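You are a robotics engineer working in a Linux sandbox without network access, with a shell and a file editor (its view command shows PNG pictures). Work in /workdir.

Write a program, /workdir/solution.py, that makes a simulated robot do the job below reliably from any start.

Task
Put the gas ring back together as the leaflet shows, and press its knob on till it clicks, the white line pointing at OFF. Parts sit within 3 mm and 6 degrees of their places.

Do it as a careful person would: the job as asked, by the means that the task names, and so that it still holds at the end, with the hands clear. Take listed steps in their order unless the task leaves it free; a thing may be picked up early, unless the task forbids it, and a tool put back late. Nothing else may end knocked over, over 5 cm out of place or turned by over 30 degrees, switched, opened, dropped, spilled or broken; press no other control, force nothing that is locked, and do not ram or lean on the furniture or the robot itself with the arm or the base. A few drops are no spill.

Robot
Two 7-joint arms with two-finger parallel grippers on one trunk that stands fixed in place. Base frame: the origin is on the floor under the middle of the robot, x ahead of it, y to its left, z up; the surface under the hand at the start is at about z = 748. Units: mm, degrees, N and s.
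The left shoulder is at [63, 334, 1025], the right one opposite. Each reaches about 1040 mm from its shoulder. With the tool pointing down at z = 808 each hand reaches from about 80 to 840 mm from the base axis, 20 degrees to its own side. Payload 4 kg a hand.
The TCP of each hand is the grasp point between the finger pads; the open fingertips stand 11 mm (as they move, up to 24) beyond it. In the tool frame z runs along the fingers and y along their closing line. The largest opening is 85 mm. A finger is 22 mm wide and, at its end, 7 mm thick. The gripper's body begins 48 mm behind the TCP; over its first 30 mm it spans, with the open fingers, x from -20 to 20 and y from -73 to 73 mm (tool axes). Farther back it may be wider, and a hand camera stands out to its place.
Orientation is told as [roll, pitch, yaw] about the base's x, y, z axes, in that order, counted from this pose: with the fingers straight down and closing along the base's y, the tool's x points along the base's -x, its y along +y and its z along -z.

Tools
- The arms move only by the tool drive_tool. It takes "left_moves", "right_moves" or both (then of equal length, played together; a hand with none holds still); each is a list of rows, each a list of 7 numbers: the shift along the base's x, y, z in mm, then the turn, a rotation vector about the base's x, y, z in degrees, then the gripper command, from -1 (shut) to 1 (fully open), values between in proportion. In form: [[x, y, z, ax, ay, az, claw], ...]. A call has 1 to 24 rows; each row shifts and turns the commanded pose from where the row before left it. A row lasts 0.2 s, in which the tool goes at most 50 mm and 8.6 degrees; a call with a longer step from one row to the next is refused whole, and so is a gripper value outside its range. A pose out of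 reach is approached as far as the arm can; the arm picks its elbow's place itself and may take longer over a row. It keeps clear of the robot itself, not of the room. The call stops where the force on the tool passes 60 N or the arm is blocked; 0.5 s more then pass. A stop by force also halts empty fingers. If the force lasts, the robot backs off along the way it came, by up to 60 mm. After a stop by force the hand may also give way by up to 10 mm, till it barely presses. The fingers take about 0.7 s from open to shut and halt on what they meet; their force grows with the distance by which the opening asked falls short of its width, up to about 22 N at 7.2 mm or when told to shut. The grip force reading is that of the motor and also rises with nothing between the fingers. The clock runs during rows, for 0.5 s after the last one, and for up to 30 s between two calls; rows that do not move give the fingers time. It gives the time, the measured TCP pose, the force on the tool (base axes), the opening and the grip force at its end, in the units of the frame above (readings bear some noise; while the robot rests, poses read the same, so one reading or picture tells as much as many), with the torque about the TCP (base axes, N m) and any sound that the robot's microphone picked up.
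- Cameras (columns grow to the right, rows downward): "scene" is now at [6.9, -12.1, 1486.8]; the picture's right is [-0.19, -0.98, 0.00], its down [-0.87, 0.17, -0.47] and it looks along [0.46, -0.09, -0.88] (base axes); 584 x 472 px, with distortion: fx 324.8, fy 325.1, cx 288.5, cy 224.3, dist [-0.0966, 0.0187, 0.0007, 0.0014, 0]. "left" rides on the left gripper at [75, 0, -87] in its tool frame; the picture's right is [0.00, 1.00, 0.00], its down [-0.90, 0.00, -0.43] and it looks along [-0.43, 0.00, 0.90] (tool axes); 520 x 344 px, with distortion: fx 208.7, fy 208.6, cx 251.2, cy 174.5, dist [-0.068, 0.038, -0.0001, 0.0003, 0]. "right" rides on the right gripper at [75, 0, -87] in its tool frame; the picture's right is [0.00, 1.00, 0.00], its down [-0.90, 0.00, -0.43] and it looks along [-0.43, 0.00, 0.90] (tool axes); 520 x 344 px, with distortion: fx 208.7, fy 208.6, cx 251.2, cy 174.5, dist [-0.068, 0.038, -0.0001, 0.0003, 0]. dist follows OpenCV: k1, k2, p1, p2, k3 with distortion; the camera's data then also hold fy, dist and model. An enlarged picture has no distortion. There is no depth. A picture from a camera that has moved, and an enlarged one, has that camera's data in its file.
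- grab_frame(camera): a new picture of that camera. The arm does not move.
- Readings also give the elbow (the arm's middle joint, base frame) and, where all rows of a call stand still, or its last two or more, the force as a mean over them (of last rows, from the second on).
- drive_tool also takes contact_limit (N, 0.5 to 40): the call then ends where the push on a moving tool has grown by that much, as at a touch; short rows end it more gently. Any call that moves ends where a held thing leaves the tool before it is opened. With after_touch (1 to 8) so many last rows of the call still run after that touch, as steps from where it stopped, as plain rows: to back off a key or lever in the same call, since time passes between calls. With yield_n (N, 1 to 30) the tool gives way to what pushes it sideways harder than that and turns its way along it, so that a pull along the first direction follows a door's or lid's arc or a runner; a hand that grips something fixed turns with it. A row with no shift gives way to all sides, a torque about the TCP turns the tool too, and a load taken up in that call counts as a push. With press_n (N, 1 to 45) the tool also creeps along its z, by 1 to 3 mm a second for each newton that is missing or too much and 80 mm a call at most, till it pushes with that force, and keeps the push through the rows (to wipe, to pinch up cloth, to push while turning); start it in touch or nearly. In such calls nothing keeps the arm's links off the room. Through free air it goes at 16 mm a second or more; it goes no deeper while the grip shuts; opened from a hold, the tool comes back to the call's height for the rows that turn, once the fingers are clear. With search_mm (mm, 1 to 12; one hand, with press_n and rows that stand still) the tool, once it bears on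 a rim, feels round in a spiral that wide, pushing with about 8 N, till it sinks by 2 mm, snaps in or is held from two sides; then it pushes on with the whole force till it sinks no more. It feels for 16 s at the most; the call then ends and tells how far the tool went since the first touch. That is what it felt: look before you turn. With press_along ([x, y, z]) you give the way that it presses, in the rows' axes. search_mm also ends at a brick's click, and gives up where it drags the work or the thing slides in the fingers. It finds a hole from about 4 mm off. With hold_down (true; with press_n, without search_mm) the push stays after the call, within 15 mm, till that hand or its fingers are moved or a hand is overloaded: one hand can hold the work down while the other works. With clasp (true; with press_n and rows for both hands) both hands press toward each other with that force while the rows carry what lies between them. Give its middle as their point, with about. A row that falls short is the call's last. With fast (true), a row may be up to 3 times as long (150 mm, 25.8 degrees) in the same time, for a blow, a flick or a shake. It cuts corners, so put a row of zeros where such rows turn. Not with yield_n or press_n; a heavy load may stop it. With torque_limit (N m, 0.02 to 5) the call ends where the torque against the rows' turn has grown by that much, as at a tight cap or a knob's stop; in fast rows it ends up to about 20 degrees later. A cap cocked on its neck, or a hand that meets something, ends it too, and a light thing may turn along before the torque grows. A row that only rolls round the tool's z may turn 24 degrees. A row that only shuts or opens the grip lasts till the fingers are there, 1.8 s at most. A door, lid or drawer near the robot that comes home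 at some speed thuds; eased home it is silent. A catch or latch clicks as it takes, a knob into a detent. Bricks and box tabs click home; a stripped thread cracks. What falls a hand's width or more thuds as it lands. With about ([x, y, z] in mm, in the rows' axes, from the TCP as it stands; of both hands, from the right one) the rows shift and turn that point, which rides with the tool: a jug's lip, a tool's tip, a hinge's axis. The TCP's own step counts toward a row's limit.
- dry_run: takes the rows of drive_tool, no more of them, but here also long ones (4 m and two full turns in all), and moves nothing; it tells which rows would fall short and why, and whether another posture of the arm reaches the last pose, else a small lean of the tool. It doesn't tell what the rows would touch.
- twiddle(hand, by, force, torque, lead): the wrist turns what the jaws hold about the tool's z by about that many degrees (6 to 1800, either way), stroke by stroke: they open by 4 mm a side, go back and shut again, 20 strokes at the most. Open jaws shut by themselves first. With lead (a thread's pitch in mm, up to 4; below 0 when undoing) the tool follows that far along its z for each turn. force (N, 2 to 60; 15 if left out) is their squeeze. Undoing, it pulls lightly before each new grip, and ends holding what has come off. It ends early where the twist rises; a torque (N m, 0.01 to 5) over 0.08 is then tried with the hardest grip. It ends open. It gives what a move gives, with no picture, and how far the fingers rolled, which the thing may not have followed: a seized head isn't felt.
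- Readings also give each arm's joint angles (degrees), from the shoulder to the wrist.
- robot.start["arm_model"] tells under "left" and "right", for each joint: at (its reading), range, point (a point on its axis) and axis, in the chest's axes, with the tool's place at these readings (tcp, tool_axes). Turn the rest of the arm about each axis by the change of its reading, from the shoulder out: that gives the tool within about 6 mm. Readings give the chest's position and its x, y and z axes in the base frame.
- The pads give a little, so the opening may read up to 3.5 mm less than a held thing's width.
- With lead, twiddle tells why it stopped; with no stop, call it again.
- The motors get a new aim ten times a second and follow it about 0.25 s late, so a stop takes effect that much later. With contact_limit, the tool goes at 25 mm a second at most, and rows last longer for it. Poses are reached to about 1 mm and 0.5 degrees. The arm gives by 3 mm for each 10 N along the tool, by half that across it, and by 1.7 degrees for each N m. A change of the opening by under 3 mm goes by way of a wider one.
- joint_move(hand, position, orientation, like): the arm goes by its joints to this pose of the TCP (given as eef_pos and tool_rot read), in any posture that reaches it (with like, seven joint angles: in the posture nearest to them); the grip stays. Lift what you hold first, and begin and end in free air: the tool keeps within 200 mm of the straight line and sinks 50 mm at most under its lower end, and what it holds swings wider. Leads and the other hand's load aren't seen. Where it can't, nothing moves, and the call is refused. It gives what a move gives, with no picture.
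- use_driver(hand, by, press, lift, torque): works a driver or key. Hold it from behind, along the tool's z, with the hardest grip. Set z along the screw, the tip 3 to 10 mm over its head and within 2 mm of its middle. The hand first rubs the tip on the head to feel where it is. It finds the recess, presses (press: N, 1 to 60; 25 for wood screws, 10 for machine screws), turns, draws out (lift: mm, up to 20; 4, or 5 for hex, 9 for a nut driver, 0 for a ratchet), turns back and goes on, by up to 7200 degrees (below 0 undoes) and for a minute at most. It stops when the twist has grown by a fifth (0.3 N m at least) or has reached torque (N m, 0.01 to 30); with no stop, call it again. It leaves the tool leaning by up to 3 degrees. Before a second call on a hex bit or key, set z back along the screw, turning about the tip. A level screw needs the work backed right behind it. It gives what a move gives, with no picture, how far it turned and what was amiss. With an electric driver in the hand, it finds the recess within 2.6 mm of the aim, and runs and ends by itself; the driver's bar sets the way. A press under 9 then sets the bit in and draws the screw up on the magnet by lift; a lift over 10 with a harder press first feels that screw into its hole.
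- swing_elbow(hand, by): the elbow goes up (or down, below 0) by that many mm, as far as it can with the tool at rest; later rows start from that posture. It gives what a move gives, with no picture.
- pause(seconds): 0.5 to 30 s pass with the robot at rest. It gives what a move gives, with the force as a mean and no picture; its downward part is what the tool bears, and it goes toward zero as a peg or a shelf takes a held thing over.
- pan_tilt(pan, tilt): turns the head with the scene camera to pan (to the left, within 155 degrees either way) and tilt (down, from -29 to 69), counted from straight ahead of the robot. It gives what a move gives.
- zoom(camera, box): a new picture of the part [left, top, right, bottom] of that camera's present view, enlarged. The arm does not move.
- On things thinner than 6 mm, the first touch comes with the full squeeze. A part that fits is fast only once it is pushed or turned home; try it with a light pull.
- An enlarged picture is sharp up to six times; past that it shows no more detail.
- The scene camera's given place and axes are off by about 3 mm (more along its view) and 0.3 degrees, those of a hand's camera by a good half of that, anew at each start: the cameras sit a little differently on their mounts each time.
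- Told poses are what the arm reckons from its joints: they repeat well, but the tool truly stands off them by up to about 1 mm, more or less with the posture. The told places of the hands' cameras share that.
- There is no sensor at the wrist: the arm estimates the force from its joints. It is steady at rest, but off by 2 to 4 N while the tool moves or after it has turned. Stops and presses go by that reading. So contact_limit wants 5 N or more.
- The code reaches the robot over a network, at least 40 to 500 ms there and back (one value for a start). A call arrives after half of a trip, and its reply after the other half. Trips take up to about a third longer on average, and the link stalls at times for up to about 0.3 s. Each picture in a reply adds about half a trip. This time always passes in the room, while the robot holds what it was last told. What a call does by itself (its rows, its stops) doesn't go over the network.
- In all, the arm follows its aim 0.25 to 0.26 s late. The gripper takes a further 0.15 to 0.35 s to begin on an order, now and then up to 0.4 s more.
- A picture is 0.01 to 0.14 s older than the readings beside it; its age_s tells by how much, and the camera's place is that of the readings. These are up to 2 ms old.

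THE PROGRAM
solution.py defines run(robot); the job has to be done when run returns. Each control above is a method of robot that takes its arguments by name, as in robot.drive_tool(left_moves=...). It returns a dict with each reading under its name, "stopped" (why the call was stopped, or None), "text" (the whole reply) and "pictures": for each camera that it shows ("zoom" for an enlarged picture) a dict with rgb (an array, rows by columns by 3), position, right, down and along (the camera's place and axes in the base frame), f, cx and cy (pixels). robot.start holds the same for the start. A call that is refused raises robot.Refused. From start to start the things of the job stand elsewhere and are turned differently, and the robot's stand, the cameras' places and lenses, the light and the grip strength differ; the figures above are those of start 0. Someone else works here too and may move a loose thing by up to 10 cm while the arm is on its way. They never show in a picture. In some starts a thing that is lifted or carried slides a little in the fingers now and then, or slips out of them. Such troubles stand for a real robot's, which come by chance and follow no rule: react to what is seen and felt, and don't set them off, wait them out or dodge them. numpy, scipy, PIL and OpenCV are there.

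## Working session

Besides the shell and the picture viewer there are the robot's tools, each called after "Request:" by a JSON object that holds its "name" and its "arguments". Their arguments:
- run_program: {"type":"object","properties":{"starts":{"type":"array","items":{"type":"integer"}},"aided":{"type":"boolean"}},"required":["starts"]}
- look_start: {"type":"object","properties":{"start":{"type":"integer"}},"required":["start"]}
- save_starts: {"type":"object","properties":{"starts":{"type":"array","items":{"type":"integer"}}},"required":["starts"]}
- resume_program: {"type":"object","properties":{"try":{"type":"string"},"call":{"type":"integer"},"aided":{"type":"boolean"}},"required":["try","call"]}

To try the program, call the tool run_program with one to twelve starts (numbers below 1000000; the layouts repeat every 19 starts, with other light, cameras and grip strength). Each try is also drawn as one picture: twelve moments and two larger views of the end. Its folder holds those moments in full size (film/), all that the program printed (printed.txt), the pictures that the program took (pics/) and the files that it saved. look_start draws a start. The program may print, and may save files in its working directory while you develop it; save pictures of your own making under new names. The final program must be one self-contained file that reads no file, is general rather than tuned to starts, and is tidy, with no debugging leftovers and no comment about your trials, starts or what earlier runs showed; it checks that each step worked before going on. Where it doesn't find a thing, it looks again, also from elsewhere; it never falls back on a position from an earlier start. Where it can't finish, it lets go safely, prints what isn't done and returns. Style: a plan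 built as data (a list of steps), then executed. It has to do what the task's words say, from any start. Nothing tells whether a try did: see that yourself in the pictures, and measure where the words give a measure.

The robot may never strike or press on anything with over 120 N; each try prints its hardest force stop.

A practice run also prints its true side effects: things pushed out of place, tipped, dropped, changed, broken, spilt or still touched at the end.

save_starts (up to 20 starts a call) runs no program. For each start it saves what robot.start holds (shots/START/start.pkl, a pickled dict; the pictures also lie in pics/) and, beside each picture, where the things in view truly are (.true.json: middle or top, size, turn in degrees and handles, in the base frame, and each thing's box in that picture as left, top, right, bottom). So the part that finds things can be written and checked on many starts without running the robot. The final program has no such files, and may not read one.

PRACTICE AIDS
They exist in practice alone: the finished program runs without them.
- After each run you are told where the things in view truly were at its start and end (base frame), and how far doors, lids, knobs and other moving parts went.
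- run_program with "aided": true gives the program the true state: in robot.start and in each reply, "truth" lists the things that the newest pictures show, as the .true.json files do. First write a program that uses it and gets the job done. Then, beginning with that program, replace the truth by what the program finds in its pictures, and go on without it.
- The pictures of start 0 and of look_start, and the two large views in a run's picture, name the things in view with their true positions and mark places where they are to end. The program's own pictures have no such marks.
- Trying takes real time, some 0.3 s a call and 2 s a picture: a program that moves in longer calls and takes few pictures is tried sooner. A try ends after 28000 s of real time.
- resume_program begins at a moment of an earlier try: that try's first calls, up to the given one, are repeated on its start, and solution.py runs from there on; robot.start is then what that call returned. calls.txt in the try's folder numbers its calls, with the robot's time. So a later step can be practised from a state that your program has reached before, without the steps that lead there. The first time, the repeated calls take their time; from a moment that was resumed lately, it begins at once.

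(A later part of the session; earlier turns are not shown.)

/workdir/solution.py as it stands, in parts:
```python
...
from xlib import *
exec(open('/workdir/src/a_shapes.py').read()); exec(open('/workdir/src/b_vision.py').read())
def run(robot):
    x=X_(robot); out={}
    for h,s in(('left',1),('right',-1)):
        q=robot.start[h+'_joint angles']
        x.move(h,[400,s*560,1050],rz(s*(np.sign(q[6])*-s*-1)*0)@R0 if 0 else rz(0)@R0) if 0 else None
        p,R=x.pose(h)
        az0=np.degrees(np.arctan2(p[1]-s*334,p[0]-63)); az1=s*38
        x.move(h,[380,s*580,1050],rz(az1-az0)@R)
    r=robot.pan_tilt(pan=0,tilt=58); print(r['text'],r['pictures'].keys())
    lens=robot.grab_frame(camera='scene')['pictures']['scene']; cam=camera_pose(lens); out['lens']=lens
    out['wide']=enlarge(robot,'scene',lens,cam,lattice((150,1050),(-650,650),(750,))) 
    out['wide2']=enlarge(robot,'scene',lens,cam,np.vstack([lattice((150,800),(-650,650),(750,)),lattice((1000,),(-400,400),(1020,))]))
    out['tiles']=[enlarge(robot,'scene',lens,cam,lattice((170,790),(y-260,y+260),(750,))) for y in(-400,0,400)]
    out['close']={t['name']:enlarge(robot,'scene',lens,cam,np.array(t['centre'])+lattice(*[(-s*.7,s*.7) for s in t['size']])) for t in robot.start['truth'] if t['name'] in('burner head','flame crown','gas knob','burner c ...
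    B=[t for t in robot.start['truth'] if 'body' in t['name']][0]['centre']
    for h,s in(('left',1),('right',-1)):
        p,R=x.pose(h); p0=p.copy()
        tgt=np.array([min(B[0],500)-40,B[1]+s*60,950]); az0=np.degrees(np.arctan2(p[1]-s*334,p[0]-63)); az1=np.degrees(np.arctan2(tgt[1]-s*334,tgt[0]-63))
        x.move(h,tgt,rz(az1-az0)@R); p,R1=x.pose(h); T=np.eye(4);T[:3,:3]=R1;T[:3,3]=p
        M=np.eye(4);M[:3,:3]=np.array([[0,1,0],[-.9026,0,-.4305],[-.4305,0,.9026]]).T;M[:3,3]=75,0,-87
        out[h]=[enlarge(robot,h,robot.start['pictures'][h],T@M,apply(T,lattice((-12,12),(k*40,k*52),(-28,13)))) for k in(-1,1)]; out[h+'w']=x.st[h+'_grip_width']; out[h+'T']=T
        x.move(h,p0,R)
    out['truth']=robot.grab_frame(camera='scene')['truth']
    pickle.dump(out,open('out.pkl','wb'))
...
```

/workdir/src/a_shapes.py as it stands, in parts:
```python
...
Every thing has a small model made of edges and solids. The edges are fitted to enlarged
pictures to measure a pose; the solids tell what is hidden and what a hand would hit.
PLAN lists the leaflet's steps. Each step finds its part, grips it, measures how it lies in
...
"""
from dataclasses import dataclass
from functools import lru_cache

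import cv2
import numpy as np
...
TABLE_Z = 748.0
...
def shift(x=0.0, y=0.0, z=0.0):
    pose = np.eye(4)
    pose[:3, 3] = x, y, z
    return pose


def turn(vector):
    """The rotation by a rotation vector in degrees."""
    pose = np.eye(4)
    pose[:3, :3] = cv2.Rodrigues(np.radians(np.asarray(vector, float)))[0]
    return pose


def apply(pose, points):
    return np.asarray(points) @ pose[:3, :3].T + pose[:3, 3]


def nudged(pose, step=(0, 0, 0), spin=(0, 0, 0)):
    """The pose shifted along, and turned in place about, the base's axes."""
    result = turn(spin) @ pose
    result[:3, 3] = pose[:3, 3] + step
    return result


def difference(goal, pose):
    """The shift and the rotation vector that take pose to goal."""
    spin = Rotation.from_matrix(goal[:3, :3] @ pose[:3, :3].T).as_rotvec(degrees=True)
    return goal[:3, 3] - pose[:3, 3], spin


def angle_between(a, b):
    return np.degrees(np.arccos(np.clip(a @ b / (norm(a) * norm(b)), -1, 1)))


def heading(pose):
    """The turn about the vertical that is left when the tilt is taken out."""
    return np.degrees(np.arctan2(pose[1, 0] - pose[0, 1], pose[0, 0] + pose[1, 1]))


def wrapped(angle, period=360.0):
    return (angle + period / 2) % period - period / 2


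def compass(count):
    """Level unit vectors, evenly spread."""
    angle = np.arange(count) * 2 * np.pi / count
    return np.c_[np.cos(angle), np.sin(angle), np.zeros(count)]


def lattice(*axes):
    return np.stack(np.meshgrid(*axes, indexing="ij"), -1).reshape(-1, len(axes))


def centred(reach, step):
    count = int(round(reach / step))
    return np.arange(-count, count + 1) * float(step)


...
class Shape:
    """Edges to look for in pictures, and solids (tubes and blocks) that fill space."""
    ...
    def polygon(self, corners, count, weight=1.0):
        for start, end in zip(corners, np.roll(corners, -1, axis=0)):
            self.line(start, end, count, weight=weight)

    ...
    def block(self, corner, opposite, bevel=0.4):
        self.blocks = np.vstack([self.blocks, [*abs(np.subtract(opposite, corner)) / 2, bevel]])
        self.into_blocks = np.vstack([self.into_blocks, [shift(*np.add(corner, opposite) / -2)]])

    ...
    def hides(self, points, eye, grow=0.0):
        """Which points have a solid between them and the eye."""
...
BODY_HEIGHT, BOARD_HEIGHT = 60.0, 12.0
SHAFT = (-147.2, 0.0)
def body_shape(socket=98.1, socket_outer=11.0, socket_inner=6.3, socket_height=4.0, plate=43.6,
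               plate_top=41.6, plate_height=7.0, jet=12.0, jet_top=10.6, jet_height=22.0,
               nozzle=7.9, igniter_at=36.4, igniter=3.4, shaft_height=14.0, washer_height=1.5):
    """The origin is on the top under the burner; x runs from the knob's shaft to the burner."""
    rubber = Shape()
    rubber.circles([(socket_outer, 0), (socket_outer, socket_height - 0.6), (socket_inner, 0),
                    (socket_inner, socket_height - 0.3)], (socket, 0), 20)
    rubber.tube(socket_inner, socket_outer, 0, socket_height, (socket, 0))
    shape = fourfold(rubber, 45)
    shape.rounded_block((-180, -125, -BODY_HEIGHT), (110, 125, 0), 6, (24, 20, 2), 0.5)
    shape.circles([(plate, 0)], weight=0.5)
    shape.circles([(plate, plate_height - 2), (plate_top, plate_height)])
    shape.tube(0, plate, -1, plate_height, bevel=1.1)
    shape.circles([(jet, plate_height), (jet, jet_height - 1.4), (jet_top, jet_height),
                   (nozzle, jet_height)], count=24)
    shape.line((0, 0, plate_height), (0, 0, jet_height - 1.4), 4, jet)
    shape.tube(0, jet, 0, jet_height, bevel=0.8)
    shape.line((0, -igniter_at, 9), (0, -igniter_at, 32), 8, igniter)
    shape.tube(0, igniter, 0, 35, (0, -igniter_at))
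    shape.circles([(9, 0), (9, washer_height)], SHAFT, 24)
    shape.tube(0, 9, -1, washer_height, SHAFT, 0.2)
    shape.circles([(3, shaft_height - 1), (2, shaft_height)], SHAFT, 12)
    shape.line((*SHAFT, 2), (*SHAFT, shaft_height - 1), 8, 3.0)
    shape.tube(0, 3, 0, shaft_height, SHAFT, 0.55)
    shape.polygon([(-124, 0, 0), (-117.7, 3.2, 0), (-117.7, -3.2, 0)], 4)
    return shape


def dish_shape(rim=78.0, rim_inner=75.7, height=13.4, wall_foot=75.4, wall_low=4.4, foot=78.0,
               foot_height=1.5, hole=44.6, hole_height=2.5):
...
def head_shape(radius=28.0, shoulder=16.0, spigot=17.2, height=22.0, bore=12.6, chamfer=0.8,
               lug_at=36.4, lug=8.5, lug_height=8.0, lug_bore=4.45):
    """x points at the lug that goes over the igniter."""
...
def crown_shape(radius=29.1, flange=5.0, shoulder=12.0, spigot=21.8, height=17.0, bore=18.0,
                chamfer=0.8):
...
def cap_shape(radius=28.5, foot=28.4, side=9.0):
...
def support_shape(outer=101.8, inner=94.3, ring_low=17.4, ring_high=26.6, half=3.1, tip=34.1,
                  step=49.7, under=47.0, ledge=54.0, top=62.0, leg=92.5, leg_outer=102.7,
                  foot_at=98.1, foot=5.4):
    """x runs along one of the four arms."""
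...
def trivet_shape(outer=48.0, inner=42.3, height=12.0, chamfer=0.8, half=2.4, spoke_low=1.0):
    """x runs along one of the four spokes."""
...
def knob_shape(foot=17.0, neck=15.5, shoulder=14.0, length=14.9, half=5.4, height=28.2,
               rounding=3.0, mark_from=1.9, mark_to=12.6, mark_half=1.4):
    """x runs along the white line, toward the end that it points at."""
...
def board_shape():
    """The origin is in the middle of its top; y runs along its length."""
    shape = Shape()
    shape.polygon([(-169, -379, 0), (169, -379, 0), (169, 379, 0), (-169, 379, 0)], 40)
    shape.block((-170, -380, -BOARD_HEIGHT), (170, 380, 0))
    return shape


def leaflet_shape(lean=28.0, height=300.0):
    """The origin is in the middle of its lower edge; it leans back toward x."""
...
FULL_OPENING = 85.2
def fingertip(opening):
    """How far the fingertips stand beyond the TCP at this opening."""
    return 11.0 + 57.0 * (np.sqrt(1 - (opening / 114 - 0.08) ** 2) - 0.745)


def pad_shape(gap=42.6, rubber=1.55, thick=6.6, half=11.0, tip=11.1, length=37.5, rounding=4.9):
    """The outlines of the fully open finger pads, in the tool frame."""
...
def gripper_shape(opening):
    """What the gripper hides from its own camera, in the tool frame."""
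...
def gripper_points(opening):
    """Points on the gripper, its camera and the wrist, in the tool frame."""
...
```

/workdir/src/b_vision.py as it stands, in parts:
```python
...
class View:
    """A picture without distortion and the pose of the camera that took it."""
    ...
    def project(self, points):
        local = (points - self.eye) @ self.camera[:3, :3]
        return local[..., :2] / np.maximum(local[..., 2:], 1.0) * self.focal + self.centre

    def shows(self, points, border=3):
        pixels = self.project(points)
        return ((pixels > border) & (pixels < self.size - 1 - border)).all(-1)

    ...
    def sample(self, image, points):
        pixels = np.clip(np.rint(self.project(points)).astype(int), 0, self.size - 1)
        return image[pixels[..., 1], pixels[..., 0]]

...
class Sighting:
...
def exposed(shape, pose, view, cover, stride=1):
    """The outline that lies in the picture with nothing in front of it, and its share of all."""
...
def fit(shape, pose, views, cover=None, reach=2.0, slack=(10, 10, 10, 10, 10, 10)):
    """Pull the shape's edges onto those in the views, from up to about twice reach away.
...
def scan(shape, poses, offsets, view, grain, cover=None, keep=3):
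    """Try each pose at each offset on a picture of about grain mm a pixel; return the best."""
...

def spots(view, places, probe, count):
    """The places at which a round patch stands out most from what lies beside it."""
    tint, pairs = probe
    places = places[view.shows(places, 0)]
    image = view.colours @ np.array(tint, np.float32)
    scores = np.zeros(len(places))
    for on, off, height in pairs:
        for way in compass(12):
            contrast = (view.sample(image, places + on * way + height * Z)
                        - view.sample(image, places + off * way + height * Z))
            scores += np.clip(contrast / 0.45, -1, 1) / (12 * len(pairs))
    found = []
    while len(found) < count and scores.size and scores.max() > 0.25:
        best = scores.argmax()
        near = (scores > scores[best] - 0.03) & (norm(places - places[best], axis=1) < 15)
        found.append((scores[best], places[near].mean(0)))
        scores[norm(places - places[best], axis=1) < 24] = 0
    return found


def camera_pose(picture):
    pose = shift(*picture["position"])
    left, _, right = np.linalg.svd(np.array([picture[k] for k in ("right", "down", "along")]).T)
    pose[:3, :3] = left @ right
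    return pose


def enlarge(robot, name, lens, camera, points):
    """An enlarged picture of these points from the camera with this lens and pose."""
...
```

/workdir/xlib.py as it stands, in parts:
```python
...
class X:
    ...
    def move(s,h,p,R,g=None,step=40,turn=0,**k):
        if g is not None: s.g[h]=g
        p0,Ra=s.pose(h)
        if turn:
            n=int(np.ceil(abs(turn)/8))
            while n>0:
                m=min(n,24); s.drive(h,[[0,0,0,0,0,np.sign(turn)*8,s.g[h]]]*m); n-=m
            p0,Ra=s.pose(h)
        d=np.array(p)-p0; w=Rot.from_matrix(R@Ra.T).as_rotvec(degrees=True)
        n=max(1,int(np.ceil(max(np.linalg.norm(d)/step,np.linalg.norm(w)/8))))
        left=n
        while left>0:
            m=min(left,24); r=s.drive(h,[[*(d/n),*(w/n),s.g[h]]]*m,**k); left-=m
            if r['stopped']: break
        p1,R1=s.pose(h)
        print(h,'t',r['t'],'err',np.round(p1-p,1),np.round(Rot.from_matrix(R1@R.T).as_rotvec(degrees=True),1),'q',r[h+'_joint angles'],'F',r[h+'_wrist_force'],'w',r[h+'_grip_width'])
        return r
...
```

```bash
cd /workdir; python - <<'EOF'
s=open('src/a_shapes.py').read()
s=s.replace("""    shape.polygon([(-124, 0, 0), (-117.7, 3.2, 0), (-117.7, -3.2, 0)], 4)
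""","""    shape.polygon([(-124, 0, 0), (-117.7, 3.2, 0), (-117.7, -3.2, 0)], 4)
    shape.block((110, -85, -48), (127, -45, -20))
""")
s=s.replace("from dataclasses import dataclass\nfrom functools import lru_cache\n","from dataclasses import dataclass\nfrom functools import lru_cache\nfrom itertools import product\n")
open('src/a_shapes.py','w').write(s)
s=open('src/b_vision.py').read()
a=s.index('def spots('); b=s.index('def camera_pose')
s=s[:a]+'''def spots(views, places, probe, count):
    """The places at which a round patch stands out most from what lies all round it."""
    tint, rings = probe
    scores = np.zeros(len(places))
    for view in views:
        shown = view.shows(places, 0)
        image = view.colours @ np.array(tint, np.float32)
        contrast = np.array([[view.sample(image, places[shown] + on * way + height * Z)
                              - view.sample(image, places[shown] + off * way + height * Z)
                              for way in compass(12)] for on, off, height in rings])
        contrast = np.sort(np.tanh(contrast / 0.45).mean(0), axis=0)
        scores[shown] = np.maximum(scores[shown], contrast[1:9].mean(0))
    found = []
    while len(found) < count and scores.max() > 0.12:
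        best = scores.argmax()
        distance = norm(places - places[best], axis=1)
        found.append(places[(scores > scores[best] - 0.03) & (distance < 15)].mean(0))
        scores[distance < 26] = 0
    return found


def best_fit(shape, poses, view, cover, reach, slack):
    """The fit that matches best; of two that match alike, the more upright one."""
    return max((fit(shape, pose, [view], cover, reach, slack) for pose in poses),
               key=lambda found: found.match - 0.0015 * angle_between(found.pose[:3, 2], Z),
               default=Sighting(np.eye(4), 0.0, 0.0))


'''+s[b:]
open('src/b_vision.py','w').write(s)
EOF
cat > src/c_plan.py <<'EOF'
# -------------------------------------------------------------------------- parts and plan

DOWN = turn(Y * 180)
GREY, DARK, BRASS = (-0.5, -1.0), (-1.0, -0.3), (0.0, 1.0)


@dataclass(frozen=True, eq=False)
class Grip:
    tool: np.ndarray     # the tool's pose in the part's frame
    width: float         # the opening that holds the part
    opening: float       # the opening to come and to leave with
    cost: float


def grips(width, opening, tip, angles, offsets=((0, 0),), leans=(0, 10, 20), cost=0.0):
    """Grips with the fingertips that high, turned round the part and leaning in its plane."""
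    result = []
    for angle, offset, lean in product(angles, offsets, sorted({*leans, *np.negative(leans)})):
        for rise in sorted({share * 11 * np.sin(np.radians(abs(lean))) for share in (0.3, 1.0)}):
            tool = (turn(Z * angle) @ shift(*offset, tip + rise) @ turn(Y * lean) @ DOWN
                    @ shift(z=-fingertip(width)))
            result.append(Grip(tool, width, opening, cost + abs(lean) / 15 + (rise / 2.5) ** 2))
    return result


@dataclass(frozen=True, eq=False)
class Part:
    name: str
    shape: Shape
    radius: float
    height: float
    period: float        # the turn after which it looks the same; 0 if it is round
    tilts: tuple         # how far it may lie tilted
    probe: tuple         # its tint, and (radius on it, radius off it, height) to compare at
    grips: list

    def surround(self, pose, margin):
        """Points that enclose the part at this pose."""
        ring = compass(12) * (norm(self.shape.edges[:, :2], axis=1).max() + margin)
        return apply(pose, np.vstack([ring - Z * margin / 2, ring + Z * (self.height + margin / 2)]))

    def aligned(self, pose, model):
        """Of the poses that look like this one, the one that is turned most like the model."""
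        angle = heading(inv(pose) @ model)
        return pose @ turn(Z * (angle - wrapped(angle, self.period) if self.period else angle))

    def locate(self, view, guess, cover, reach, depth=4.0):
        """Its pose within reach of the guessed place, however it is turned and tilted."""
        grain, middle = max(1.0, self.radius / 40), shift(z=self.height / 2)
        slack = (10, 10, depth, 10, 10, 10)
        turns = np.arange(0, self.period or 1, np.clip(220 * grain / self.radius, 5, 15))
        tilts = [Z * 0] + [way * tilt for tilt in self.tilts for way in compass(tilt // 2 + 3)]
        place = shift(*(guess @ middle)[:3, 3])
        poses = [guess] + [place @ turn(tilt) @ turn(Z * angle) @ inv(middle)
                           for tilt, angle in product(tilts, turns)]
        offsets = lattice(centred(reach, 1.4 * grain), centred(reach, 1.4 * grain), [0])
        poses = scan(self.shape, poses, offsets, view, 1.2 * grain, cover, keep=10)
        found = best_fit(self.shape, poses, view, cover, 1.3 * grain, slack)
        if self.period == 360 and found.seen:
            poses = [found.pose @ turn(Z * angle) for angle in range(0, 360, 4)]
            offsets = lattice(centred(2.1, 0.7), centred(2.1, 0.7), [0])
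            poses = [found.pose] + scan(self.shape, poses, offsets, view, 0.7, cover)
            found = best_fit(self.shape, poses, view, cover, 0.8, slack)
        return Sighting(self.aligned(found.pose, guess), found.match, found.seen)

    def follow(self, view, guess, cover, tool):
        """Its pose when it may have slid and swivelled between the fingers of this tool."""
        grain = max(0.8, self.radius / 60)
        pivot = tool @ shift(z=15)
        poses = [pivot @ turn(Y * angle) @ inv(pivot) @ guess for angle in centred(24, 3)]
        offsets = lattice(centred(8, grain), [0], centred(8, grain)) @ tool[:3, :3].T
        poses = [guess] + scan(self.shape, poses, offsets, view, grain, cover)
        return best_fit(self.shape, poses, view, cover, 1.2 * grain, (5, 5, 5, 5, 5, 5))


ALL_ROUND, QUARTERS, FAR_LEANS = range(0, 360, 15), range(0, 360, 90), (0, 10, 20, 30, 40)
BODY, BOARD, LEAFLET = body_shape(), board_shape(), leaflet_shape()
DISH = Part("drip dish", dish_shape(), 78, 13.4, 0, (6, 12), (GREY, [(60, 95, 4), (60, 28, 2)]),
            grips(4.3, 20, 5.5, ALL_ROUND, ((0, 76.5), (0, -76.5)), (0, 8, 16)))
HEAD = Part("burner head", head_shape(), 28, 22, 360, (12, 24), (GREY, [(22, 48, 14)]),
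            grips(57.1, 71, 3.0, range(135, 226, 15), leans=FAR_LEANS)
            + grips(57.1, 71, 3.0, range(-45, 46, 15), leans=FAR_LEANS, cost=4))
CROWN = Part("flame crown", crown_shape(), 29, 17, 0, (12, 24), (BRASS, [(24, 42, 12)]),
             grips(58.1, 71, 2.0, ALL_ROUND, leans=FAR_LEANS))
CAP = Part("burner cap", cap_shape(), 28.5, 11, 0, (10, 20), (DARK, [(10, 40, 8), (22, 40, 8)]),
           grips(56.9, 70, 1.6, ALL_ROUND, leans=(0, 10, 20, 30)))
SUPPORT = Part("pan support", support_shape(), 103, 62, 90, (4,),
               (DARK, [(98, 116, 22), (98, 80, 22)]),
               grips(68.9, 85, 47.0, QUARTERS, ((0, 68.4), (0, -68.4)), (0, 10)))
TRIVET = Part("trivet", trivet_shape(), 48, 12, 90, (8, 16), (GREY, [(45, 60, 9), (45, 30, 9)]),
              grips(6.0, 19, 2.5, QUARTERS, ((19, 0), (-19, 0))))
KNOB = Part("knob", knob_shape(), 17, 28, 360, (12, 24, 36), (DARK, [(11, 30, 12)]),
            grips(10.8, 26, 15.0, (0, 180), leans=(0, 10, 20, 30))
            + grips(32.5, 46, 4.0, ALL_ROUND, leans=FAR_LEANS, cost=8))
SEARCH_ORDER = (DISH, SUPPORT, CROWN, HEAD, TRIVET, CAP, KNOB)


@dataclass(frozen=True, eq=False)
class Step:
    part: Part
    seat: np.ndarray     # the part's place in the body's frame
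    entry: float         # how far over the seat it meets what guides it
    on: Part = None      # the part that centres it, if not the body
    press: tuple = ()    # the forces with which to press it on, in turn, till it clicks


PLAN = [
    Step(DISH, shift(), entry=8),
    Step(HEAD, shift(z=7) @ turn(Z * -90), entry=28),
    Step(CROWN, shift(z=23), entry=6, on=HEAD),
    Step(CAP, shift(z=35), entry=6, on=CROWN),
    Step(SUPPORT, turn(Z * 45), entry=4),
    Step(TRIVET, shift(z=54), entry=8, on=SUPPORT),
    Step(KNOB, shift(*SHAFT, 2), entry=12, press=(15, 25, 35)),
]


EOF
cat > src/d_hand.py <<'EOF'
# ------------------------------------------------------------------------------------ arms

UPPER_ARM, FOREARM, WRIST_TO_TCP = 420.0, 314.0, 309.5
MOUNT = shift(75, 0, -87) @ turn(Y * -25.5) @ turn(Z * 90)
REST_HEIGHT, CRUISE_HEIGHT = 1050.0, 945.0


class Setback(Exception):
    """Something went wrong that another attempt may mend."""


def at_height(pose, height):
    return nudged(pose, Z * (height - pose[2, 3]))


def attitude(tool):
    """The tool's turn about the vertical, and its tilt away from straight down."""
    yaw = heading(tool @ DOWN)
    return yaw, difference(tool, turn(Z * yaw) @ DOWN)[1]


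class Hand:
    """One arm with its gripper and camera."""

    def __init__(self, robot, side):
        self.robot, self.side, self.sign = robot, side, 1 if side == "left" else -1
        self.reading, self.lens = robot.start, robot.start["pictures"][side]
        self.shoulder = np.add(robot.start["chest position"], (63, 334 * self.sign, 0))
        self.mount, self.opening, self.resting = MOUNT, FULL_OPENING, False
        self.offset = np.zeros(3)                # from the told TCP to the one the camera implies
        self.offset = difference(camera_pose(self.lens) @ inv(MOUNT), self.pose)[0]

    def read(self, name):
        return self.reading[f"{self.side}_{name}"]

    @property
    def pose(self):
        pose = shift(*(self.read("eef_pos") + self.offset))
        pose[:3, :3] = Rotation.from_euler("xyz", self.read("tool_rot"), degrees=True).as_matrix()
        return pose @ DOWN

    def wrist(self, tool):
        return apply(tool, -WRIST_TO_TCP * Z) - self.shoulder

    def bearing(self, tool):
        x, y, _ = self.wrist(tool)
        return np.degrees(np.arctan2(y, x))

    def twist(self, tool):
        """About how far the last joint is turned from the middle of its range."""
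        return wrapped(heading(tool @ DOWN) - self.bearing(tool) - 180)

    def strain(self, tool):
        """How near to its limits the arm comes at this pose, with the elbow up."""
        wrist = self.wrist(tool)
        span = norm(wrist)
        if not 240 < span < 728:
            return np.inf
        way = wrist / span
        up = (Z - way * way[2]) / norm(way[:2])
        along = (UPPER_ARM ** 2 - FOREARM ** 2 + span ** 2) / (2 * span)
        forearm = wrist - along * way - np.sqrt(UPPER_ARM ** 2 - along ** 2) * up
        level_bend = np.degrees(np.arcsin(way @ (forearm / FOREARM - tool[:3, 2]) / 2)) * 2
        excess = np.array([(330 - span) / 35, (span - 660) / 25, (10 - level_bend) / 10,
                           (angle_between(forearm, tool[:3, 2]) - 95) / 10,
                           (260 - norm((wrist + self.shoulder)[:2])) / 35])
        return (np.maximum(excess, 0) ** 2).sum() + (self.twist(tool) / 125) ** 6 + span / 600

    def path(self, goals, stride, spin):
        """Evenly spaced poses from here through the goals, turning the way the wrist allows."""
        poses = [self.pose]
        joint = -self.sign * self.read("joint angles")[6]
        twist = joint + wrapped(self.twist(poses[0]) - joint)
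        for goal in goals:
            start = poses[-1]
            (yaw, tilt), (goal_yaw, goal_tilt) = attitude(start), attitude(goal)
            swing, carried = wrapped(goal_yaw - yaw), self.bearing(goal) - self.bearing(start)
            if abs(swing) + abs(carried) > 25:
                swing = self.twist(goal) - twist + carried
            twist += swing - carried
            count = int(max(norm(goal[:3, 3] - start[:3, 3]) / stride,
                            np.hypot(swing, norm(goal_tilt - tilt)) / spin)) + 1
            for share in np.arange(1, count + 1) / count:
                poses.append(shift(*(start + share * (goal - start))[:3, 3])
                             @ turn(tilt + share * (goal_tilt - tilt))
                             @ turn(Z * (yaw + share * swing)) @ DOWN)
        return poses

    def rows(self, poses):
        claw = float(min(self.opening / 42.5 - 1, 1))
        return [[*map(float, np.concatenate(difference(after, before))), claw]
                for before, after in zip(poses, poses[1:])]

    def drive(self, poses, **options):
        """Go along the poses; return why the arm stopped, or None."""
        rows = self.rows(poses)
        self.resting = False
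        for first in range(0, len(rows), 24):
            self.reading = self.robot.drive_tool(**{f"{self.side}_moves": rows[first:first + 24]},
                                                 **options)
            if self.reading["stopped"]:
                break
        return self.reading["stopped"]

    def reaches(self, goals):
        rows = self.rows(self.path(goals, 1000, 70))
        return "fall short" not in self.robot.dry_run(**{f"{self.side}_moves": rows})["text"]

    def move(self, *goals, stride=40.0):
        """Go through free air and settle at the last goal."""
        poses = self.path(goals, stride, 7.5)
        stopped = self.drive(poses + poses[-1:] * (len(poses) > 4))
        step, spin = difference(goals[-1], self.pose)
        if norm(step) > 12 or norm(spin) > 5:
            raise Setback(f"the {self.side} hand did not get there: {stopped or 'out of reach'}")

    def feel(self, goal, stride, force):
        """Go slowly toward the goal till something touches; return the way that is left."""
        self.drive(self.path([goal], stride, 2), contact_limit=force)
        return norm(goal[:3, 3] - self.pose[:3, 3])

    def open_to(self, opening):
        self.opening = opening
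        self.drive([self.pose] * 2)

    def stay(self, rows, **options):
        return self.drive([self.pose] * (rows + 1), **options)

    def holds(self, grip):
        return self.opening == 0 and abs(self.read("grip_width") - grip.width) < 2.8

    def rest(self):
        """Go out to the hand's own side, clear of the work and of the head camera's view."""
        if not self.resting:
            goal = shift(380, 580 * self.sign, REST_HEIGHT) @ turn(Z * (180 + 38 * self.sign)) @ DOWN
            self.move(at_height(self.pose, max(self.pose[2, 3], CRUISE_HEIGHT + 40)), goal)
            self.resting = True

    def look(self, points):
        """An enlarged picture of these points."""
        picture = enlarge(self.robot, self.side, self.lens, self.pose @ self.mount, points)
        tool = camera_pose(picture) @ inv(MOUNT)
        self.offset = self.offset + 0.5 * difference(tool, self.pose)[0]
        fingers = Shape((gripper_shape(round(self.read("grip_width"))), tool))
        view = View(picture["rgb"], tool @ self.mount, picture["f"], (picture["cx"], picture["cy"]),
                    fingers)
        return view, tool

    def calibrate(self):
        """Learn from the open finger pads where the camera really sits."""
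        pads = pad_shape()
        view, tool = self.look(apply(self.pose, pads.edges[:, :3] * (1.3, 1.15, 1.3)))
        view.screen = Shape()
        found = fit(pads, tool, [view], reach=2.0, slack=(3, 3, 3, 0.1, 0.1, 0.1))
        if found.match > 0.55:
            self.mount = inv(found.pose) @ view.camera
        return found.match > 0.55


EOF
cat > src/e_job.py <<'EOF'
# ------------------------------------------------------------------------------------- job

BODY_TOP = TABLE_Z + BOARD_HEIGHT + BODY_HEIGHT
SURE, LIKELY = 0.5, 0.38                         # how well edges must match
APPROACH, ATTEMPTS = 60.0, 6


@dataclass(frozen=True, eq=False)
class Move:
    """A way to carry out a step."""
    hand: Hand
    grip: Grip
    turn: float          # which of the part's like-looking turns it gets on the seat


def backed(tool, way=APPROACH):
    return tool @ shift(z=-way)


def crowding(obstacles, tool, grip):
    """How near the gripper comes to the obstacles at this pose and on the way to it."""
    opened = gripper_points(grip.opening)
    points = np.vstack([gripper_points(grip.width), opened, opened[::3] - 25 * Z])
    gaps = obstacles.distance(apply(tool, points))
    near = np.maximum(1 - gaps / 10, 0) ** 2
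    return np.inf if gaps.min() < 0.7 else 0.15 * near.sum() + 3 * near.max()


class Job:
    def __init__(self, robot):
        self.robot = robot
        self.hands = [Hand(robot, "left"), Hand(robot, "right")]
        self.body = self.board = self.leaflet = None
        self.loose = {}                          # part: pose in the base frame
        self.placed = {}                         # part: pose in the body's frame
        self.scene_error = np.zeros(3)           # from the head camera's places to the hands'
        self.carried = None                      # the move, the part's pose in the tool, its origin

    # ------------------------------------------------------------------------- the world

    def assembly(self):
        return Shape((BODY, np.eye(4)), *[(part.shape, pose) for part, pose in self.placed.items()])

    def obstacles(self, but=None):
        things = [(part.shape, pose) for part, pose in self.loose.items() if part is not but]
        if self.leaflet is not None:
            things.append((LEAFLET, self.leaflet))
        return Shape((self.assembly(), self.body), *things)

    def over_ground(self, points):
        """How far each point is from the table and the board."""
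        heights = points[:, 2] - TABLE_Z
        if self.board is None:
            return heights
        return np.minimum(heights, BOARD.distance(apply(inv(self.board), points)))

    def seat(self, step, angle=0.0):
        """The part's place in the base frame, centred on the part that carries it."""
        centre = self.placed[step.on][:2, 3] if step.on else (0, 0)
        return self.body @ shift(*centre) @ step.seat @ turn(Z * angle)

    # ------------------------------------------------------------------ the head camera

    def scene(self, points):
        camera = nudged(camera_pose(self.lens), self.scene_error)
        picture = enlarge(self.robot, "scene", self.lens, camera, points)
        return View(picture["rgb"], nudged(camera_pose(picture), self.scene_error), picture["f"],
                    (picture["cx"], picture["cy"]))

    def survey(self, wanted):
        """With the arms out of the way, find the body and all that is not yet on it."""
        for hand in self.hands:
            hand.rest()
        self.loose = {}
        for pan, tilt in ((0, 58), (-25, 52), (25, 52), (0, 68)):
            self.robot.pan_tilt(pan=pan, tilt=tilt)
            self.lens = self.robot.grab_frame(camera="scene")["pictures"]["scene"]
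            if self.find_furniture():
                self.find_parts(wide=pan != 0)
                if wanted in self.loose:
                    return
        raise Setback(f"the {wanted.name if self.body is not None else 'gas ring'} is not in sight")

    def find_furniture(self):
        """Find the body, the board under it and the leaflet behind it."""
        view = self.scene(np.vstack([lattice((150, 800), (-650, 650), [TABLE_Z]),
                                     lattice([1000], (-400, 400), [1020])]))

        def search(shape, middle, turns, reach, grain, cover=None):
            offsets = lattice(*[centred(way, 1.3 * grain) for way in reach], [0])
            poses = scan(shape, [middle @ turn(Z * angle) for angle in turns], offsets, view, grain,
                         cover, keep=6)
            found = best_fit(shape, poses, view, cover, grain, (10, 10, 1.5, 0.1, 0.1, 5))
            return found.pose if found.match > LIKELY and found.seen > 0.3 else None

        body = search(self.assembly(), shift(520, 0, BODY_TOP), range(0, 360, 4), (240, 330), 5)
        if body is None:
            return False
        self.body, cover = body, Shape((self.assembly(), body))
        x, y, _ = apply(body, (-35, 0, 0))
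        self.board = search(BOARD, shift(x, y, TABLE_Z + BOARD_HEIGHT), centred(20, 1), (150, 150),
                            5, cover)
        self.leaflet = search(LEAFLET, shift(x + 240, y, TABLE_Z), centred(30, 2), (160, 240), 7, cover)
        return True

    def find_parts(self, wide):
        """Look closely at what has a missing part's colour and size, till each is found."""
        x, y, _ = apply(self.body, (-35, 0, 0))
        depth, length = (330, 750) if wide else (260, 560)
        tiles = [self.scene(lattice((x - depth, x + depth), (y + side - 260, y + side + 260), [TABLE_Z]))
                 for side in np.linspace(260 - length, length - 260, 4 if wide else 3)]
        places = lattice(x + centred(depth, 5), y + centred(length, 5), [TABLE_Z + 9])
        on_body = BODY.distance(apply(inv(self.body), places + 30 * Z)) < 0
        places[on_body, 2] = BODY_TOP + 4
        for part in SEARCH_ORDER:
            if part in self.placed or part in self.loose:
                continue
            cover = self.obstacles()
            candidates = np.reshape(spots(tiles, places, part.probe, 25), (-1, 3))
            hidden = cover.hides(candidates + Z * 12, tiles[0].eye, 5 * (part.radius < 40))
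            best = Sighting(None, LIKELY, 0)
            for place in candidates[~hidden][:4]:
                view = self.scene(part.surround(shift(*place), 30))
                found = part.locate(view, shift(*place), cover, 13)
                if found.match > best.match and found.seen > 0.4:
                    best = found
                if best.match > SURE:
                    break
            if best.pose is not None:
                self.loose[part] = best.pose

    # ----------------------------------------------------------------- the hand cameras

    def measure_body(self, hand, around, cover=None, reach=0.0):
        """Measure the body with what is on it, in a picture of the place around that point."""
        assembly = self.assembly()
        points = apply(self.body, np.vstack([compass(12) * 112, compass(8) * 45 + around]))
        view, _ = hand.look(points)
        for way, turns, grain in ((reach, [0], 2.0), (130, centred(36, 2), 3.5)):
            offsets = lattice(centred(way, grain), centred(way, grain), [0])
            poses = [self.body] + scan(assembly, [self.body @ turn(Z * angle) for angle in turns],
                                       offsets, view, grain, cover, keep=2 * (way > 0))
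            found = best_fit(assembly, poses, view, cover, 0.7 * grain, (8, 8, 3, 0.3, 0.3, 3))
            if found.match > LIKELY and found.seen > 0.08:
                moved = norm(difference(found.pose, self.body)[0])
                self.body = found.pose
                return moved
        raise Setback("the gas ring is not where it was")

    def measure_loose(self, hand, part, guess):
        view, _ = hand.look(part.surround(guess, 22))
        found = part.locate(view, guess, self.obstacles(part), 14, depth=8)
        if found.match < LIKELY or found.seen < 0.25:
            raise Setback(f"the {part.name} is not where it was")
        return found.pose

    def measure_near(self, hand, part, guess):
        """The part's pose in or just before the fingers, and the tool's pose at that moment."""
        view, tool = hand.look(part.surround(guess, 8))
        found = part.follow(view, guess, self.obstacles(part), tool)
        if found.match < LIKELY:
            raise Setback(f"the {part.name} is not between the fingers as it should be")
        return found.pose, tool

    def prepare(self):
        """Calibrate the hand cameras, and the head camera against one of them."""
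        for hand in self.hands:
            if hand.mount is MOUNT:
                hand.calibrate()
        over = shift(*apply(self.body, (-40, 0, 0))[:2], CRUISE_HEIGHT)
        hand = min(self.hands, key=lambda h: norm(over[:3, 3] - h.shoulder + (0, 100 * -h.sign, 0)))
        hand.move(*self.route(hand, over @ turn(Z * (180 + hand.bearing(over @ DOWN))) @ DOWN))
        before = self.body
        if self.measure_body(hand, (*SHAFT, 0), reach=16) < 16:
            error = difference(self.body, before)[0] * (1, 1, 0)
            self.scene_error = self.scene_error + error
            self.loose = {part: nudged(pose, error) for part, pose in self.loose.items()}
            self.board, self.leaflet = (pose if pose is None else nudged(pose, error)
                                        for pose in (self.board, self.leaflet))

    # ------------------------------------------------------------------------- planning

    def route(self, hand, goal, part=None, held=None):
        """Goals for going up, across and down, clear of everything."""
        points, start = gripper_points(FULL_OPENING)[::2], hand.pose
        lowest = max(goal[2, 3], CRUISE_HEIGHT if part is None else start[2, 3] + 30)
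        if part is not None:
            points = np.vstack([points, apply(held, part.shape.edges[::3, :3])])
        obstacles = self.obstacles(part)
        for rise, back in sorted(product(range(0, 181, 15), (0, 60, 120)), key=sum):
            first = at_height(start, max(lowest + rise, start[2, 3]))
            across = [first, at_height(goal, lowest + rise)]
            if back:
                across[1:1] = [nudged(pose, -X * back) for pose in across]
            poses = [pose for pose in hand.path(across, 25, 12) if pose[2, 3] > lowest + rise - 0.1]
            if all(obstacles.distance(apply(pose, points)).min() > 14 for pose in poses):
                return across + [goal]
        raise Setback("there is no clear way for the arm")

    def hover(self, step, angle, held, height):
        return nudged(self.seat(step, angle), self.body[:3, 2] * height) @ inv(held)

    def moves(self, step):
        """The ways to do the step, with the easiest and roomiest first."""
        part, pose = step.part, self.loose[step.part]
        gap = self.over_ground(apply(pose, compass(48) * part.radius)).min()
        pose = nudged(pose, -Z * gap * (abs(gap) < 10))
        obstacles = self.obstacles(part)
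        turns = np.arange(0, 360, part.period or 15)
        picks = [(grip.cost + max(hand.strain(pose @ grip.tool), hand.strain(backed(pose @ grip.tool))),
                  hand, grip) for hand, grip in product(self.hands, part.grips)]
        found, bound = [], np.inf
        for cost, hand, grip in sorted(picks, key=lambda pick: pick[0]):
            if cost >= bound or len(found) > 300:
                break
            tool = pose @ grip.tool
            if self.over_ground(apply(tool, gripper_points(grip.width))).min() < 0.5:
                continue
            cost += crowding(obstacles, tool, grip)
            seats = [(hand.strain(backed(self.seat(step, angle) @ grip.tool, 45)), angle) for angle in turns]
            for strain, angle in sorted(seats)[:8]:
                if cost + strain < bound:
                    total = cost + strain + crowding(obstacles, self.seat(step, angle) @ grip.tool, grip)
                    found += [(total, Move(hand, grip, angle))] * bool(total < np.inf)
                    bound = min(bound, total + 6)
        return [move for _, move in sorted(found, key=lambda entry: entry[0])]

    def choose(self, step, attempt):
        """The best move that the arm can really make; later attempts try other grips."""
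        tried = []
        for move in self.moves(step):
            tool = self.loose[step.part] @ move.grip.tool
            if any(hand is move.hand and norm(difference(tool, other)[1]) < 14 for hand, other in tried):
                continue
            tried.append((move.hand, tool))
            for hand in self.hands:
                if hand is not move.hand:
                    hand.rest()
            end = self.seat(step, move.turn) @ move.grip.tool
            top = end[2, 3] + 50
            goals = self.route(move.hand, backed(tool)) + [tool, at_height(tool, top), at_height(end, top), end]
            if move.hand.reaches(goals):
                return move
            if len(tried) > 25:
                break
        raise Setback(f"neither hand can grip the {step.part.name} and bring it to its place")

    # --------------------------------------------------------------------------- acting

    def pick(self, step, attempt):
        part = step.part
        for _ in range(4):
            move, expected = self.choose(step, attempt), self.loose[part]
            hand, grip = move.hand, move.grip
            goal = backed(expected @ grip.tool)
            hand.opening = grip.opening
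            near = norm(difference(goal, hand.pose)[0]) < 30 and norm(difference(goal, hand.pose)[1]) < 30
            hand.move(*([goal] if near else self.route(hand, goal)))
            self.loose[part] = self.measure_loose(hand, part, expected)
            offset, spin = difference(self.loose[part], expected)
            if norm(offset) < 9 and norm(spin) < 7:
                break
        goal = self.loose[part] @ grip.tool
        hand.move(backed(goal, 35), stride=15)
        for _ in range(3):
            if hand.feel(goal, 4, 10) < 2.5:
                break
        pose, tool = self.measure_near(hand, part, self.loose[part])
        self.loose[part] = pose
        offset, spin = difference(pose @ grip.tool, tool)
        if norm(offset) > 6 or norm(spin) > 8:
            raise Setback(f"the fingers did not get round the {part.name}")
        if norm(offset) > 0.8:
            hand.feel(nudged(hand.pose, offset), 2, 10)
        held = inv(hand.pose) @ pose
        hand.open_to(0)
        if not hand.holds(grip):
            raise Setback(f"the fingers missed the {part.name}")
        self.carried = [move, held, pose]
        del self.loose[part]

    def gauge(self, step):
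        """How the held part must shift and turn to reach its seat, and the tool's pose."""
        move, held, _ = self.carried
        hand = move.hand
        if not hand.holds(move.grip):
            raise Setback(f"the {step.part.name} slipped out of the fingers")
        pose, tool = self.measure_near(hand, step.part, hand.pose @ held)
        self.carried[1] = inv(tool) @ pose
        self.measure_body(hand, step.seat[:3, 3], Shape((step.part.shape, pose)))
        return pose

    def shift_part(self, step, pose, height, touch=None):
        """Move the tool so that the held part goes from this pose to that height over its seat."""
        move, held, _ = self.carried
        goal = move.hand.pose @ inv(pose @ inv(held)) @ self.hover(step, move.turn, held, height)
        if touch:
            return move.hand.feel(goal, 1.5, touch)
        move.hand.move(goal, stride=10)

    def misfit(self, step, pose, angle=None):
        """The part's way from its seat: sideways, upward, in tilt and in turn."""
        seat = self.seat(step, angle or 0.0)
        local = inv(seat) @ step.part.aligned(pose, seat)
        return norm(local[:2, 3]), local[2, 3], angle_between(local[:3, 2], Z), abs(heading(local))

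    def place(self, step):
        move, held, _ = self.carried
        hand, part = move.hand, step.part
        hand.move(nudged(hand.pose, 20 * Z), stride=7)
        high = self.hover(step, move.turn, held, max(step.entry + 18, 48 - step.seat[2, 3]))
        hand.move(*self.route(hand, high, part, held), stride=25)
        pose = self.gauge(step)
        for trial in range(4):
            for height in (7, 5, 3.5, 2.5):
                self.shift_part(step, pose, step.entry + height)
                pose = self.gauge(step)
                aside, _, tilt, twist = self.misfit(step, pose)
                if aside < 0.35 and tilt < 1.2 and twist < 0.5 * 98 / (part.radius + 40):
                    break
            self.shift_part(step, pose, 4 if step.press else -0.8, touch=8)
            clicked = False
            for force in step.press:
                hand.stay(8, press_n=force, press_along=[0.0, 0.0, -1.0])
                clicked = "click" in hand.reading["text"]
                if clicked:
                    break
            pose = self.gauge(step)
            aside, up, tilt, _ = self.misfit(step, pose)
            if aside < 2 and up < 2 and tilt < 3.5:
                break
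            hand.move(nudged(hand.pose, Z * (step.entry + 8 - up)), stride=5)
            pose = self.gauge(step)
        else:
            raise Setback(f"the {part.name} does not go onto its seat")
        self.loose[part] = pose
        self.let_go()

    def let_go(self):
        move = self.carried[0]
        move.hand.open_to(move.grip.opening)
        self.carried = None
        move.hand.move(backed(move.hand.pose, 12), stride=4)
        move.hand.move(backed(move.hand.pose, 35), stride=12)

    def check(self, step, hand):
        """Look whether the part sits in its place, and count it to the assembly if so."""
        part = step.part
        pose = self.loose[part] = self.measure_near(hand, part, self.loose[part])[0]
        self.measure_body(hand, step.seat[:3, 3], Shape((part.shape, pose)))
        aside, up, tilt, twist = self.misfit(step, pose)
        if aside > 2 or abs(up) > 2 or tilt > 3.5 or twist > 4:
            raise Setback(f"the {part.name} does not sit right")
        local = inv(self.body) @ self.loose.pop(part)
        self.placed[part] = shift(*local[:2, 3], step.seat[2, 3]) @ turn(Z * heading(local))

    def put_back(self, part):
        """Set a part that is still held down where it came from, and lift the hands clear."""
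        if self.carried and self.carried[0].hand.holds(self.carried[0].grip):
            move, held, origin = self.carried
            goal = origin @ inv(held)
            move.hand.move(*self.route(move.hand, nudged(goal, 25 * Z), part, held), stride=25)
            move.hand.feel(goal, 2, 8)
            self.let_go()
        self.carried = None

    def carry_out(self, step):
        for attempt in range(ATTEMPTS):
            try:
                if attempt or step.part not in self.loose:
                    self.put_back(step.part)
                    self.survey(step.part)
                if not self.scene_error.any():
                    self.prepare()
                self.pick(step, attempt)
                hand = self.carried[0].hand
                self.place(step)
                self.check(step, hand)
                return True
            except Setback as setback:
                print(f"{step.part.name}: {setback}")
        return False


def run(robot):
    job = Job(robot)
    for step in PLAN:
        if not job.carry_out(step):
            break
    for hand in job.hands:
        hand.rest()
    missing = [step.part.name for step in PLAN if step.part not in job.placed]
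    print("Not done: " + ", ".join(missing) if missing else "The gas ring is put together.")
EOF
cat > src/z_debug.py <<'EOF'


# ---- development only
import time as _time, pickle as _pickle, sys as _sys, os as _os
np.set_printoptions(precision=2, suppress=True, linewidth=200)
_LOG = open('log.txt', 'w'); _N = [0]; _REC = []; _T = [0.0]
def _log(*a):
    print(f'[{_T[0]:6.1f}]', *a, file=_LOG); _LOG.flush()
def _draw(view, items, cover=None):
    im = cv2.resize(view.rgb.astype(np.uint8), None, fx=1.5, fy=1.5, interpolation=cv2.INTER_CUBIC)
    for shape, pose in items:
        pts = exposed(shape, pose, view, cover)[0]
        for u, v in (view.project(pts) + .5) * 1.5 - .5:
            cv2.circle(im, (int(round(u * 8)), int(round(v * 8))), 6, (255, 0, 0), -1, cv2.LINE_AA, 3)
    return im
def _ps(p): return f'{p[:3,3]} yaw {heading(p):.1f} tilt {angle_between(p[:3,2],Z):.1f}'
def _save(tag, view, shape, found, cover, guess=None):
    _N[0] += 1; name = f'v{_N[0]:03d}_{tag}'.replace(' ', '_')
    _os.makedirs('dbg', exist_ok=True)
    cv2.imwrite(f'dbg/{name}.jpg', _draw(view, [(shape, found.pose)], cover)[..., ::-1])
    _pickle.dump(dict(rgb=view.rgb.astype(np.uint8), camera=view.camera, focal=view.focal, centre=view.centre, screen=view.screen.__dict__,
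                      cover=cover and cover.__dict__, shape=shape.__dict__, pose=found.pose, guess=guess, match=found.match, seen=found.seen), open(f'dbg/{name}.pkl', 'wb'))
    _log('  see', name, f'match {found.match:.2f} seen {found.seen:.2f}', _ps(found.pose), *(() if guess is None else ('d', *difference(found.pose, guess))))
def _wrap(cls, name):
    def deco(f):
        orig = getattr(cls, name)
        setattr(cls, name, lambda *a, **k: f(orig, *a, **k))
    return deco
_IN = [0]
@_wrap(Part, 'locate')
def _(o, self, view, guess, cover, *a, **k):
    _IN[0] += 1; r = o(self, view, guess, cover, *a, **k); _IN[0] -= 1; _save('locate ' + self.name, view, self.shape, r, cover, guess); return r
@_wrap(Part, 'follow')
def _(o, self, view, guess, cover, *a, **k):
    _IN[0] += 1; r = o(self, view, guess, cover, *a, **k); _IN[0] -= 1; _save('follow ' + self.name, view, self.shape, r, cover, guess); return r
_best_fit = best_fit
def best_fit(shape, poses, view, cover, *a, **k):
    r = _best_fit(shape, poses, view, cover, *a, **k)
    if not _IN[0]: _save('thing', view, shape, r, cover, poses[0] if len(poses) else None)
    return r
@_wrap(Hand, 'drive')
def _(o, self, poses, **k):
    r = o(self, poses, **k); _T[0] = self.reading['t']
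    extra = {a: b for a, b in self.reading.items() if not a.startswith(('left', 'right', 'chest', 'head')) and a not in ('t', 'text', 'pictures', 'stopped', 'truth')}
    _log(self.side[0], len(poses) - 1, k or '', 'at', self.pose[:3, 3], 'err', *difference(self.pose, poses[-1]), 'F', self.read('wrist_force'), 'w', self.read('grip_width'),
         'q', np.rint(self.read('joint angles')).astype(int).tolist(), f'tw {self.twist(self.pose):.0f}', extra or '', r or '')
    if 'press_n' in k: _log(self.reading['text'].split('\n')[0:2], self.reading['text'].split('\n')[-2:])
    return r
@_wrap(Hand, 'reaches')
def _(o, self, goals):
    r = o(self, goals)
    if not r: _log('  dry run', self.side, goals[-4][:3, 3], attitude(goals[-4]), self.robot.dry_run(**{f"{self.side}_moves": self.rows(self.path(goals, 1000, 70))})['text'][:400])
    return r
@_wrap(Hand, 'calibrate')
def _(o, self):
    r = o(self); _log('calibrate', self.side, r, *difference(self.mount, MOUNT)); return r
@_wrap(Job, 'choose')
def _(o, self, step, *a):
    t = _time.process_time(); m = o(self, step, *a); tool = self.loose[step.part] @ m.grip.tool; end = self.seat(step, m.turn) @ m.grip.tool
    _log('MOVE', step.part.name, m.hand.side, f'gripcost {m.grip.cost:.1f} w {m.grip.width}', 'pick', tool[:3, 3], *attitude(tool), f'strain {m.hand.strain(tool):.1f} crowd {crowding(self.obstacles(step.part), tool, m.grip):.1f}',
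         'place', *attitude(end), f'strain {m.hand.strain(end):.1f} crowd {crowding(self.obstacles(step.part), end, m.grip):.1f} cpu {_time.process_time() - t:.1f}')
    return m
@_wrap(Job, 'misfit')
def _(o, self, step, pose, *a):
    r = o(self, step, pose, *a); _log('  misfit', _sys._getframe(2).f_code.co_name, step.part.name, np.array(r)); return r
_si = Setback.__init__
def _init(self, *a): _log('SETBACK', *a); _si(self, *a)
Setback.__init__ = _init
EOF
cat > build.sh <<'EOF'
#!/bin/bash
cd /workdir
if [ "$1" = final ]; then cat src/[a-e]_*.py > solution.py; else cat src/[a-e]_*.py src/z_debug.py $2 > solution.py; fi
python -m py_compile solution.py && wc -l solution.py
EOF
chmod +x build.sh; ./build.sh
```

```text
1387 solution.py
```

Request:
{"name": "run_program", "arguments": {"starts": [1]}}

```text
start 1: the program ran to its end; ended at 209 s after 264 calls; force stops 0; side effects: none; picture: runs/008_start1/film.png
truly, at the start (base frame, mm): gas ring body middle [501.0, -101.0, 807.0], turned -91.0 degrees; drip dish middle [571.0, -337.0, 767.0], turned -91.0 degrees; burner head middle [495.0, -473.0, 771.0], turned -85.0 degrees; flame crown middle [342.0, -425.0, 768.0], turned 45.0 degrees; burner cap middle [392.0, 81.0, 765.0], turned 65.0 degrees; pan support middle [555.0, 158.0, 791.0], turned -91.0 degrees; coffee pot trivet middle [401.0, -308.0, 766.0], turned -91.0 degrees; gas knob middle [377.0, 184.0, 774.0], turned 45.0 degrees; beech pastry board middle [499.0, -101.0, 754.0], turned -91.0 degrees
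truly, at the end (base frame, mm): gas ring body middle [501.0, -101.0, 807.0], turned -91.0 degrees; drip dish middle [529.0, -102.0, 828.0], turned -45.0 degrees; burner head middle [495.0, -473.0, 771.0], turned -85.0 degrees; flame crown middle [342.0, -425.0, 768.0], turned 45.0 degrees; burner cap middle [392.0, 81.0, 766.0], turned 65.0 degrees; pan support middle [555.0, 158.0, 791.0], turned -91.0 degrees; coffee pot trivet middle [401.0, -308.0, 766.0], turned -91.0 degrees; gas knob middle [377.0, 184.0, 774.0], turned 45.0 degrees; linen box middle [575.0, 852.0, 770.0], turned -90.0 degrees
drip dish: the drip dish is not between the fingers as it should be
drip dish: the drip dish does not sit right
drip dish: the drip dish is not in sight
drip dish: the drip dish is not in sight
drip dish: neither hand can grip the drip dish and bring it to its place
drip dish: the drip dish is not in sight
Not done: drip dish, burner head, flame crown, burner cap, pan support, trivet, knob
```

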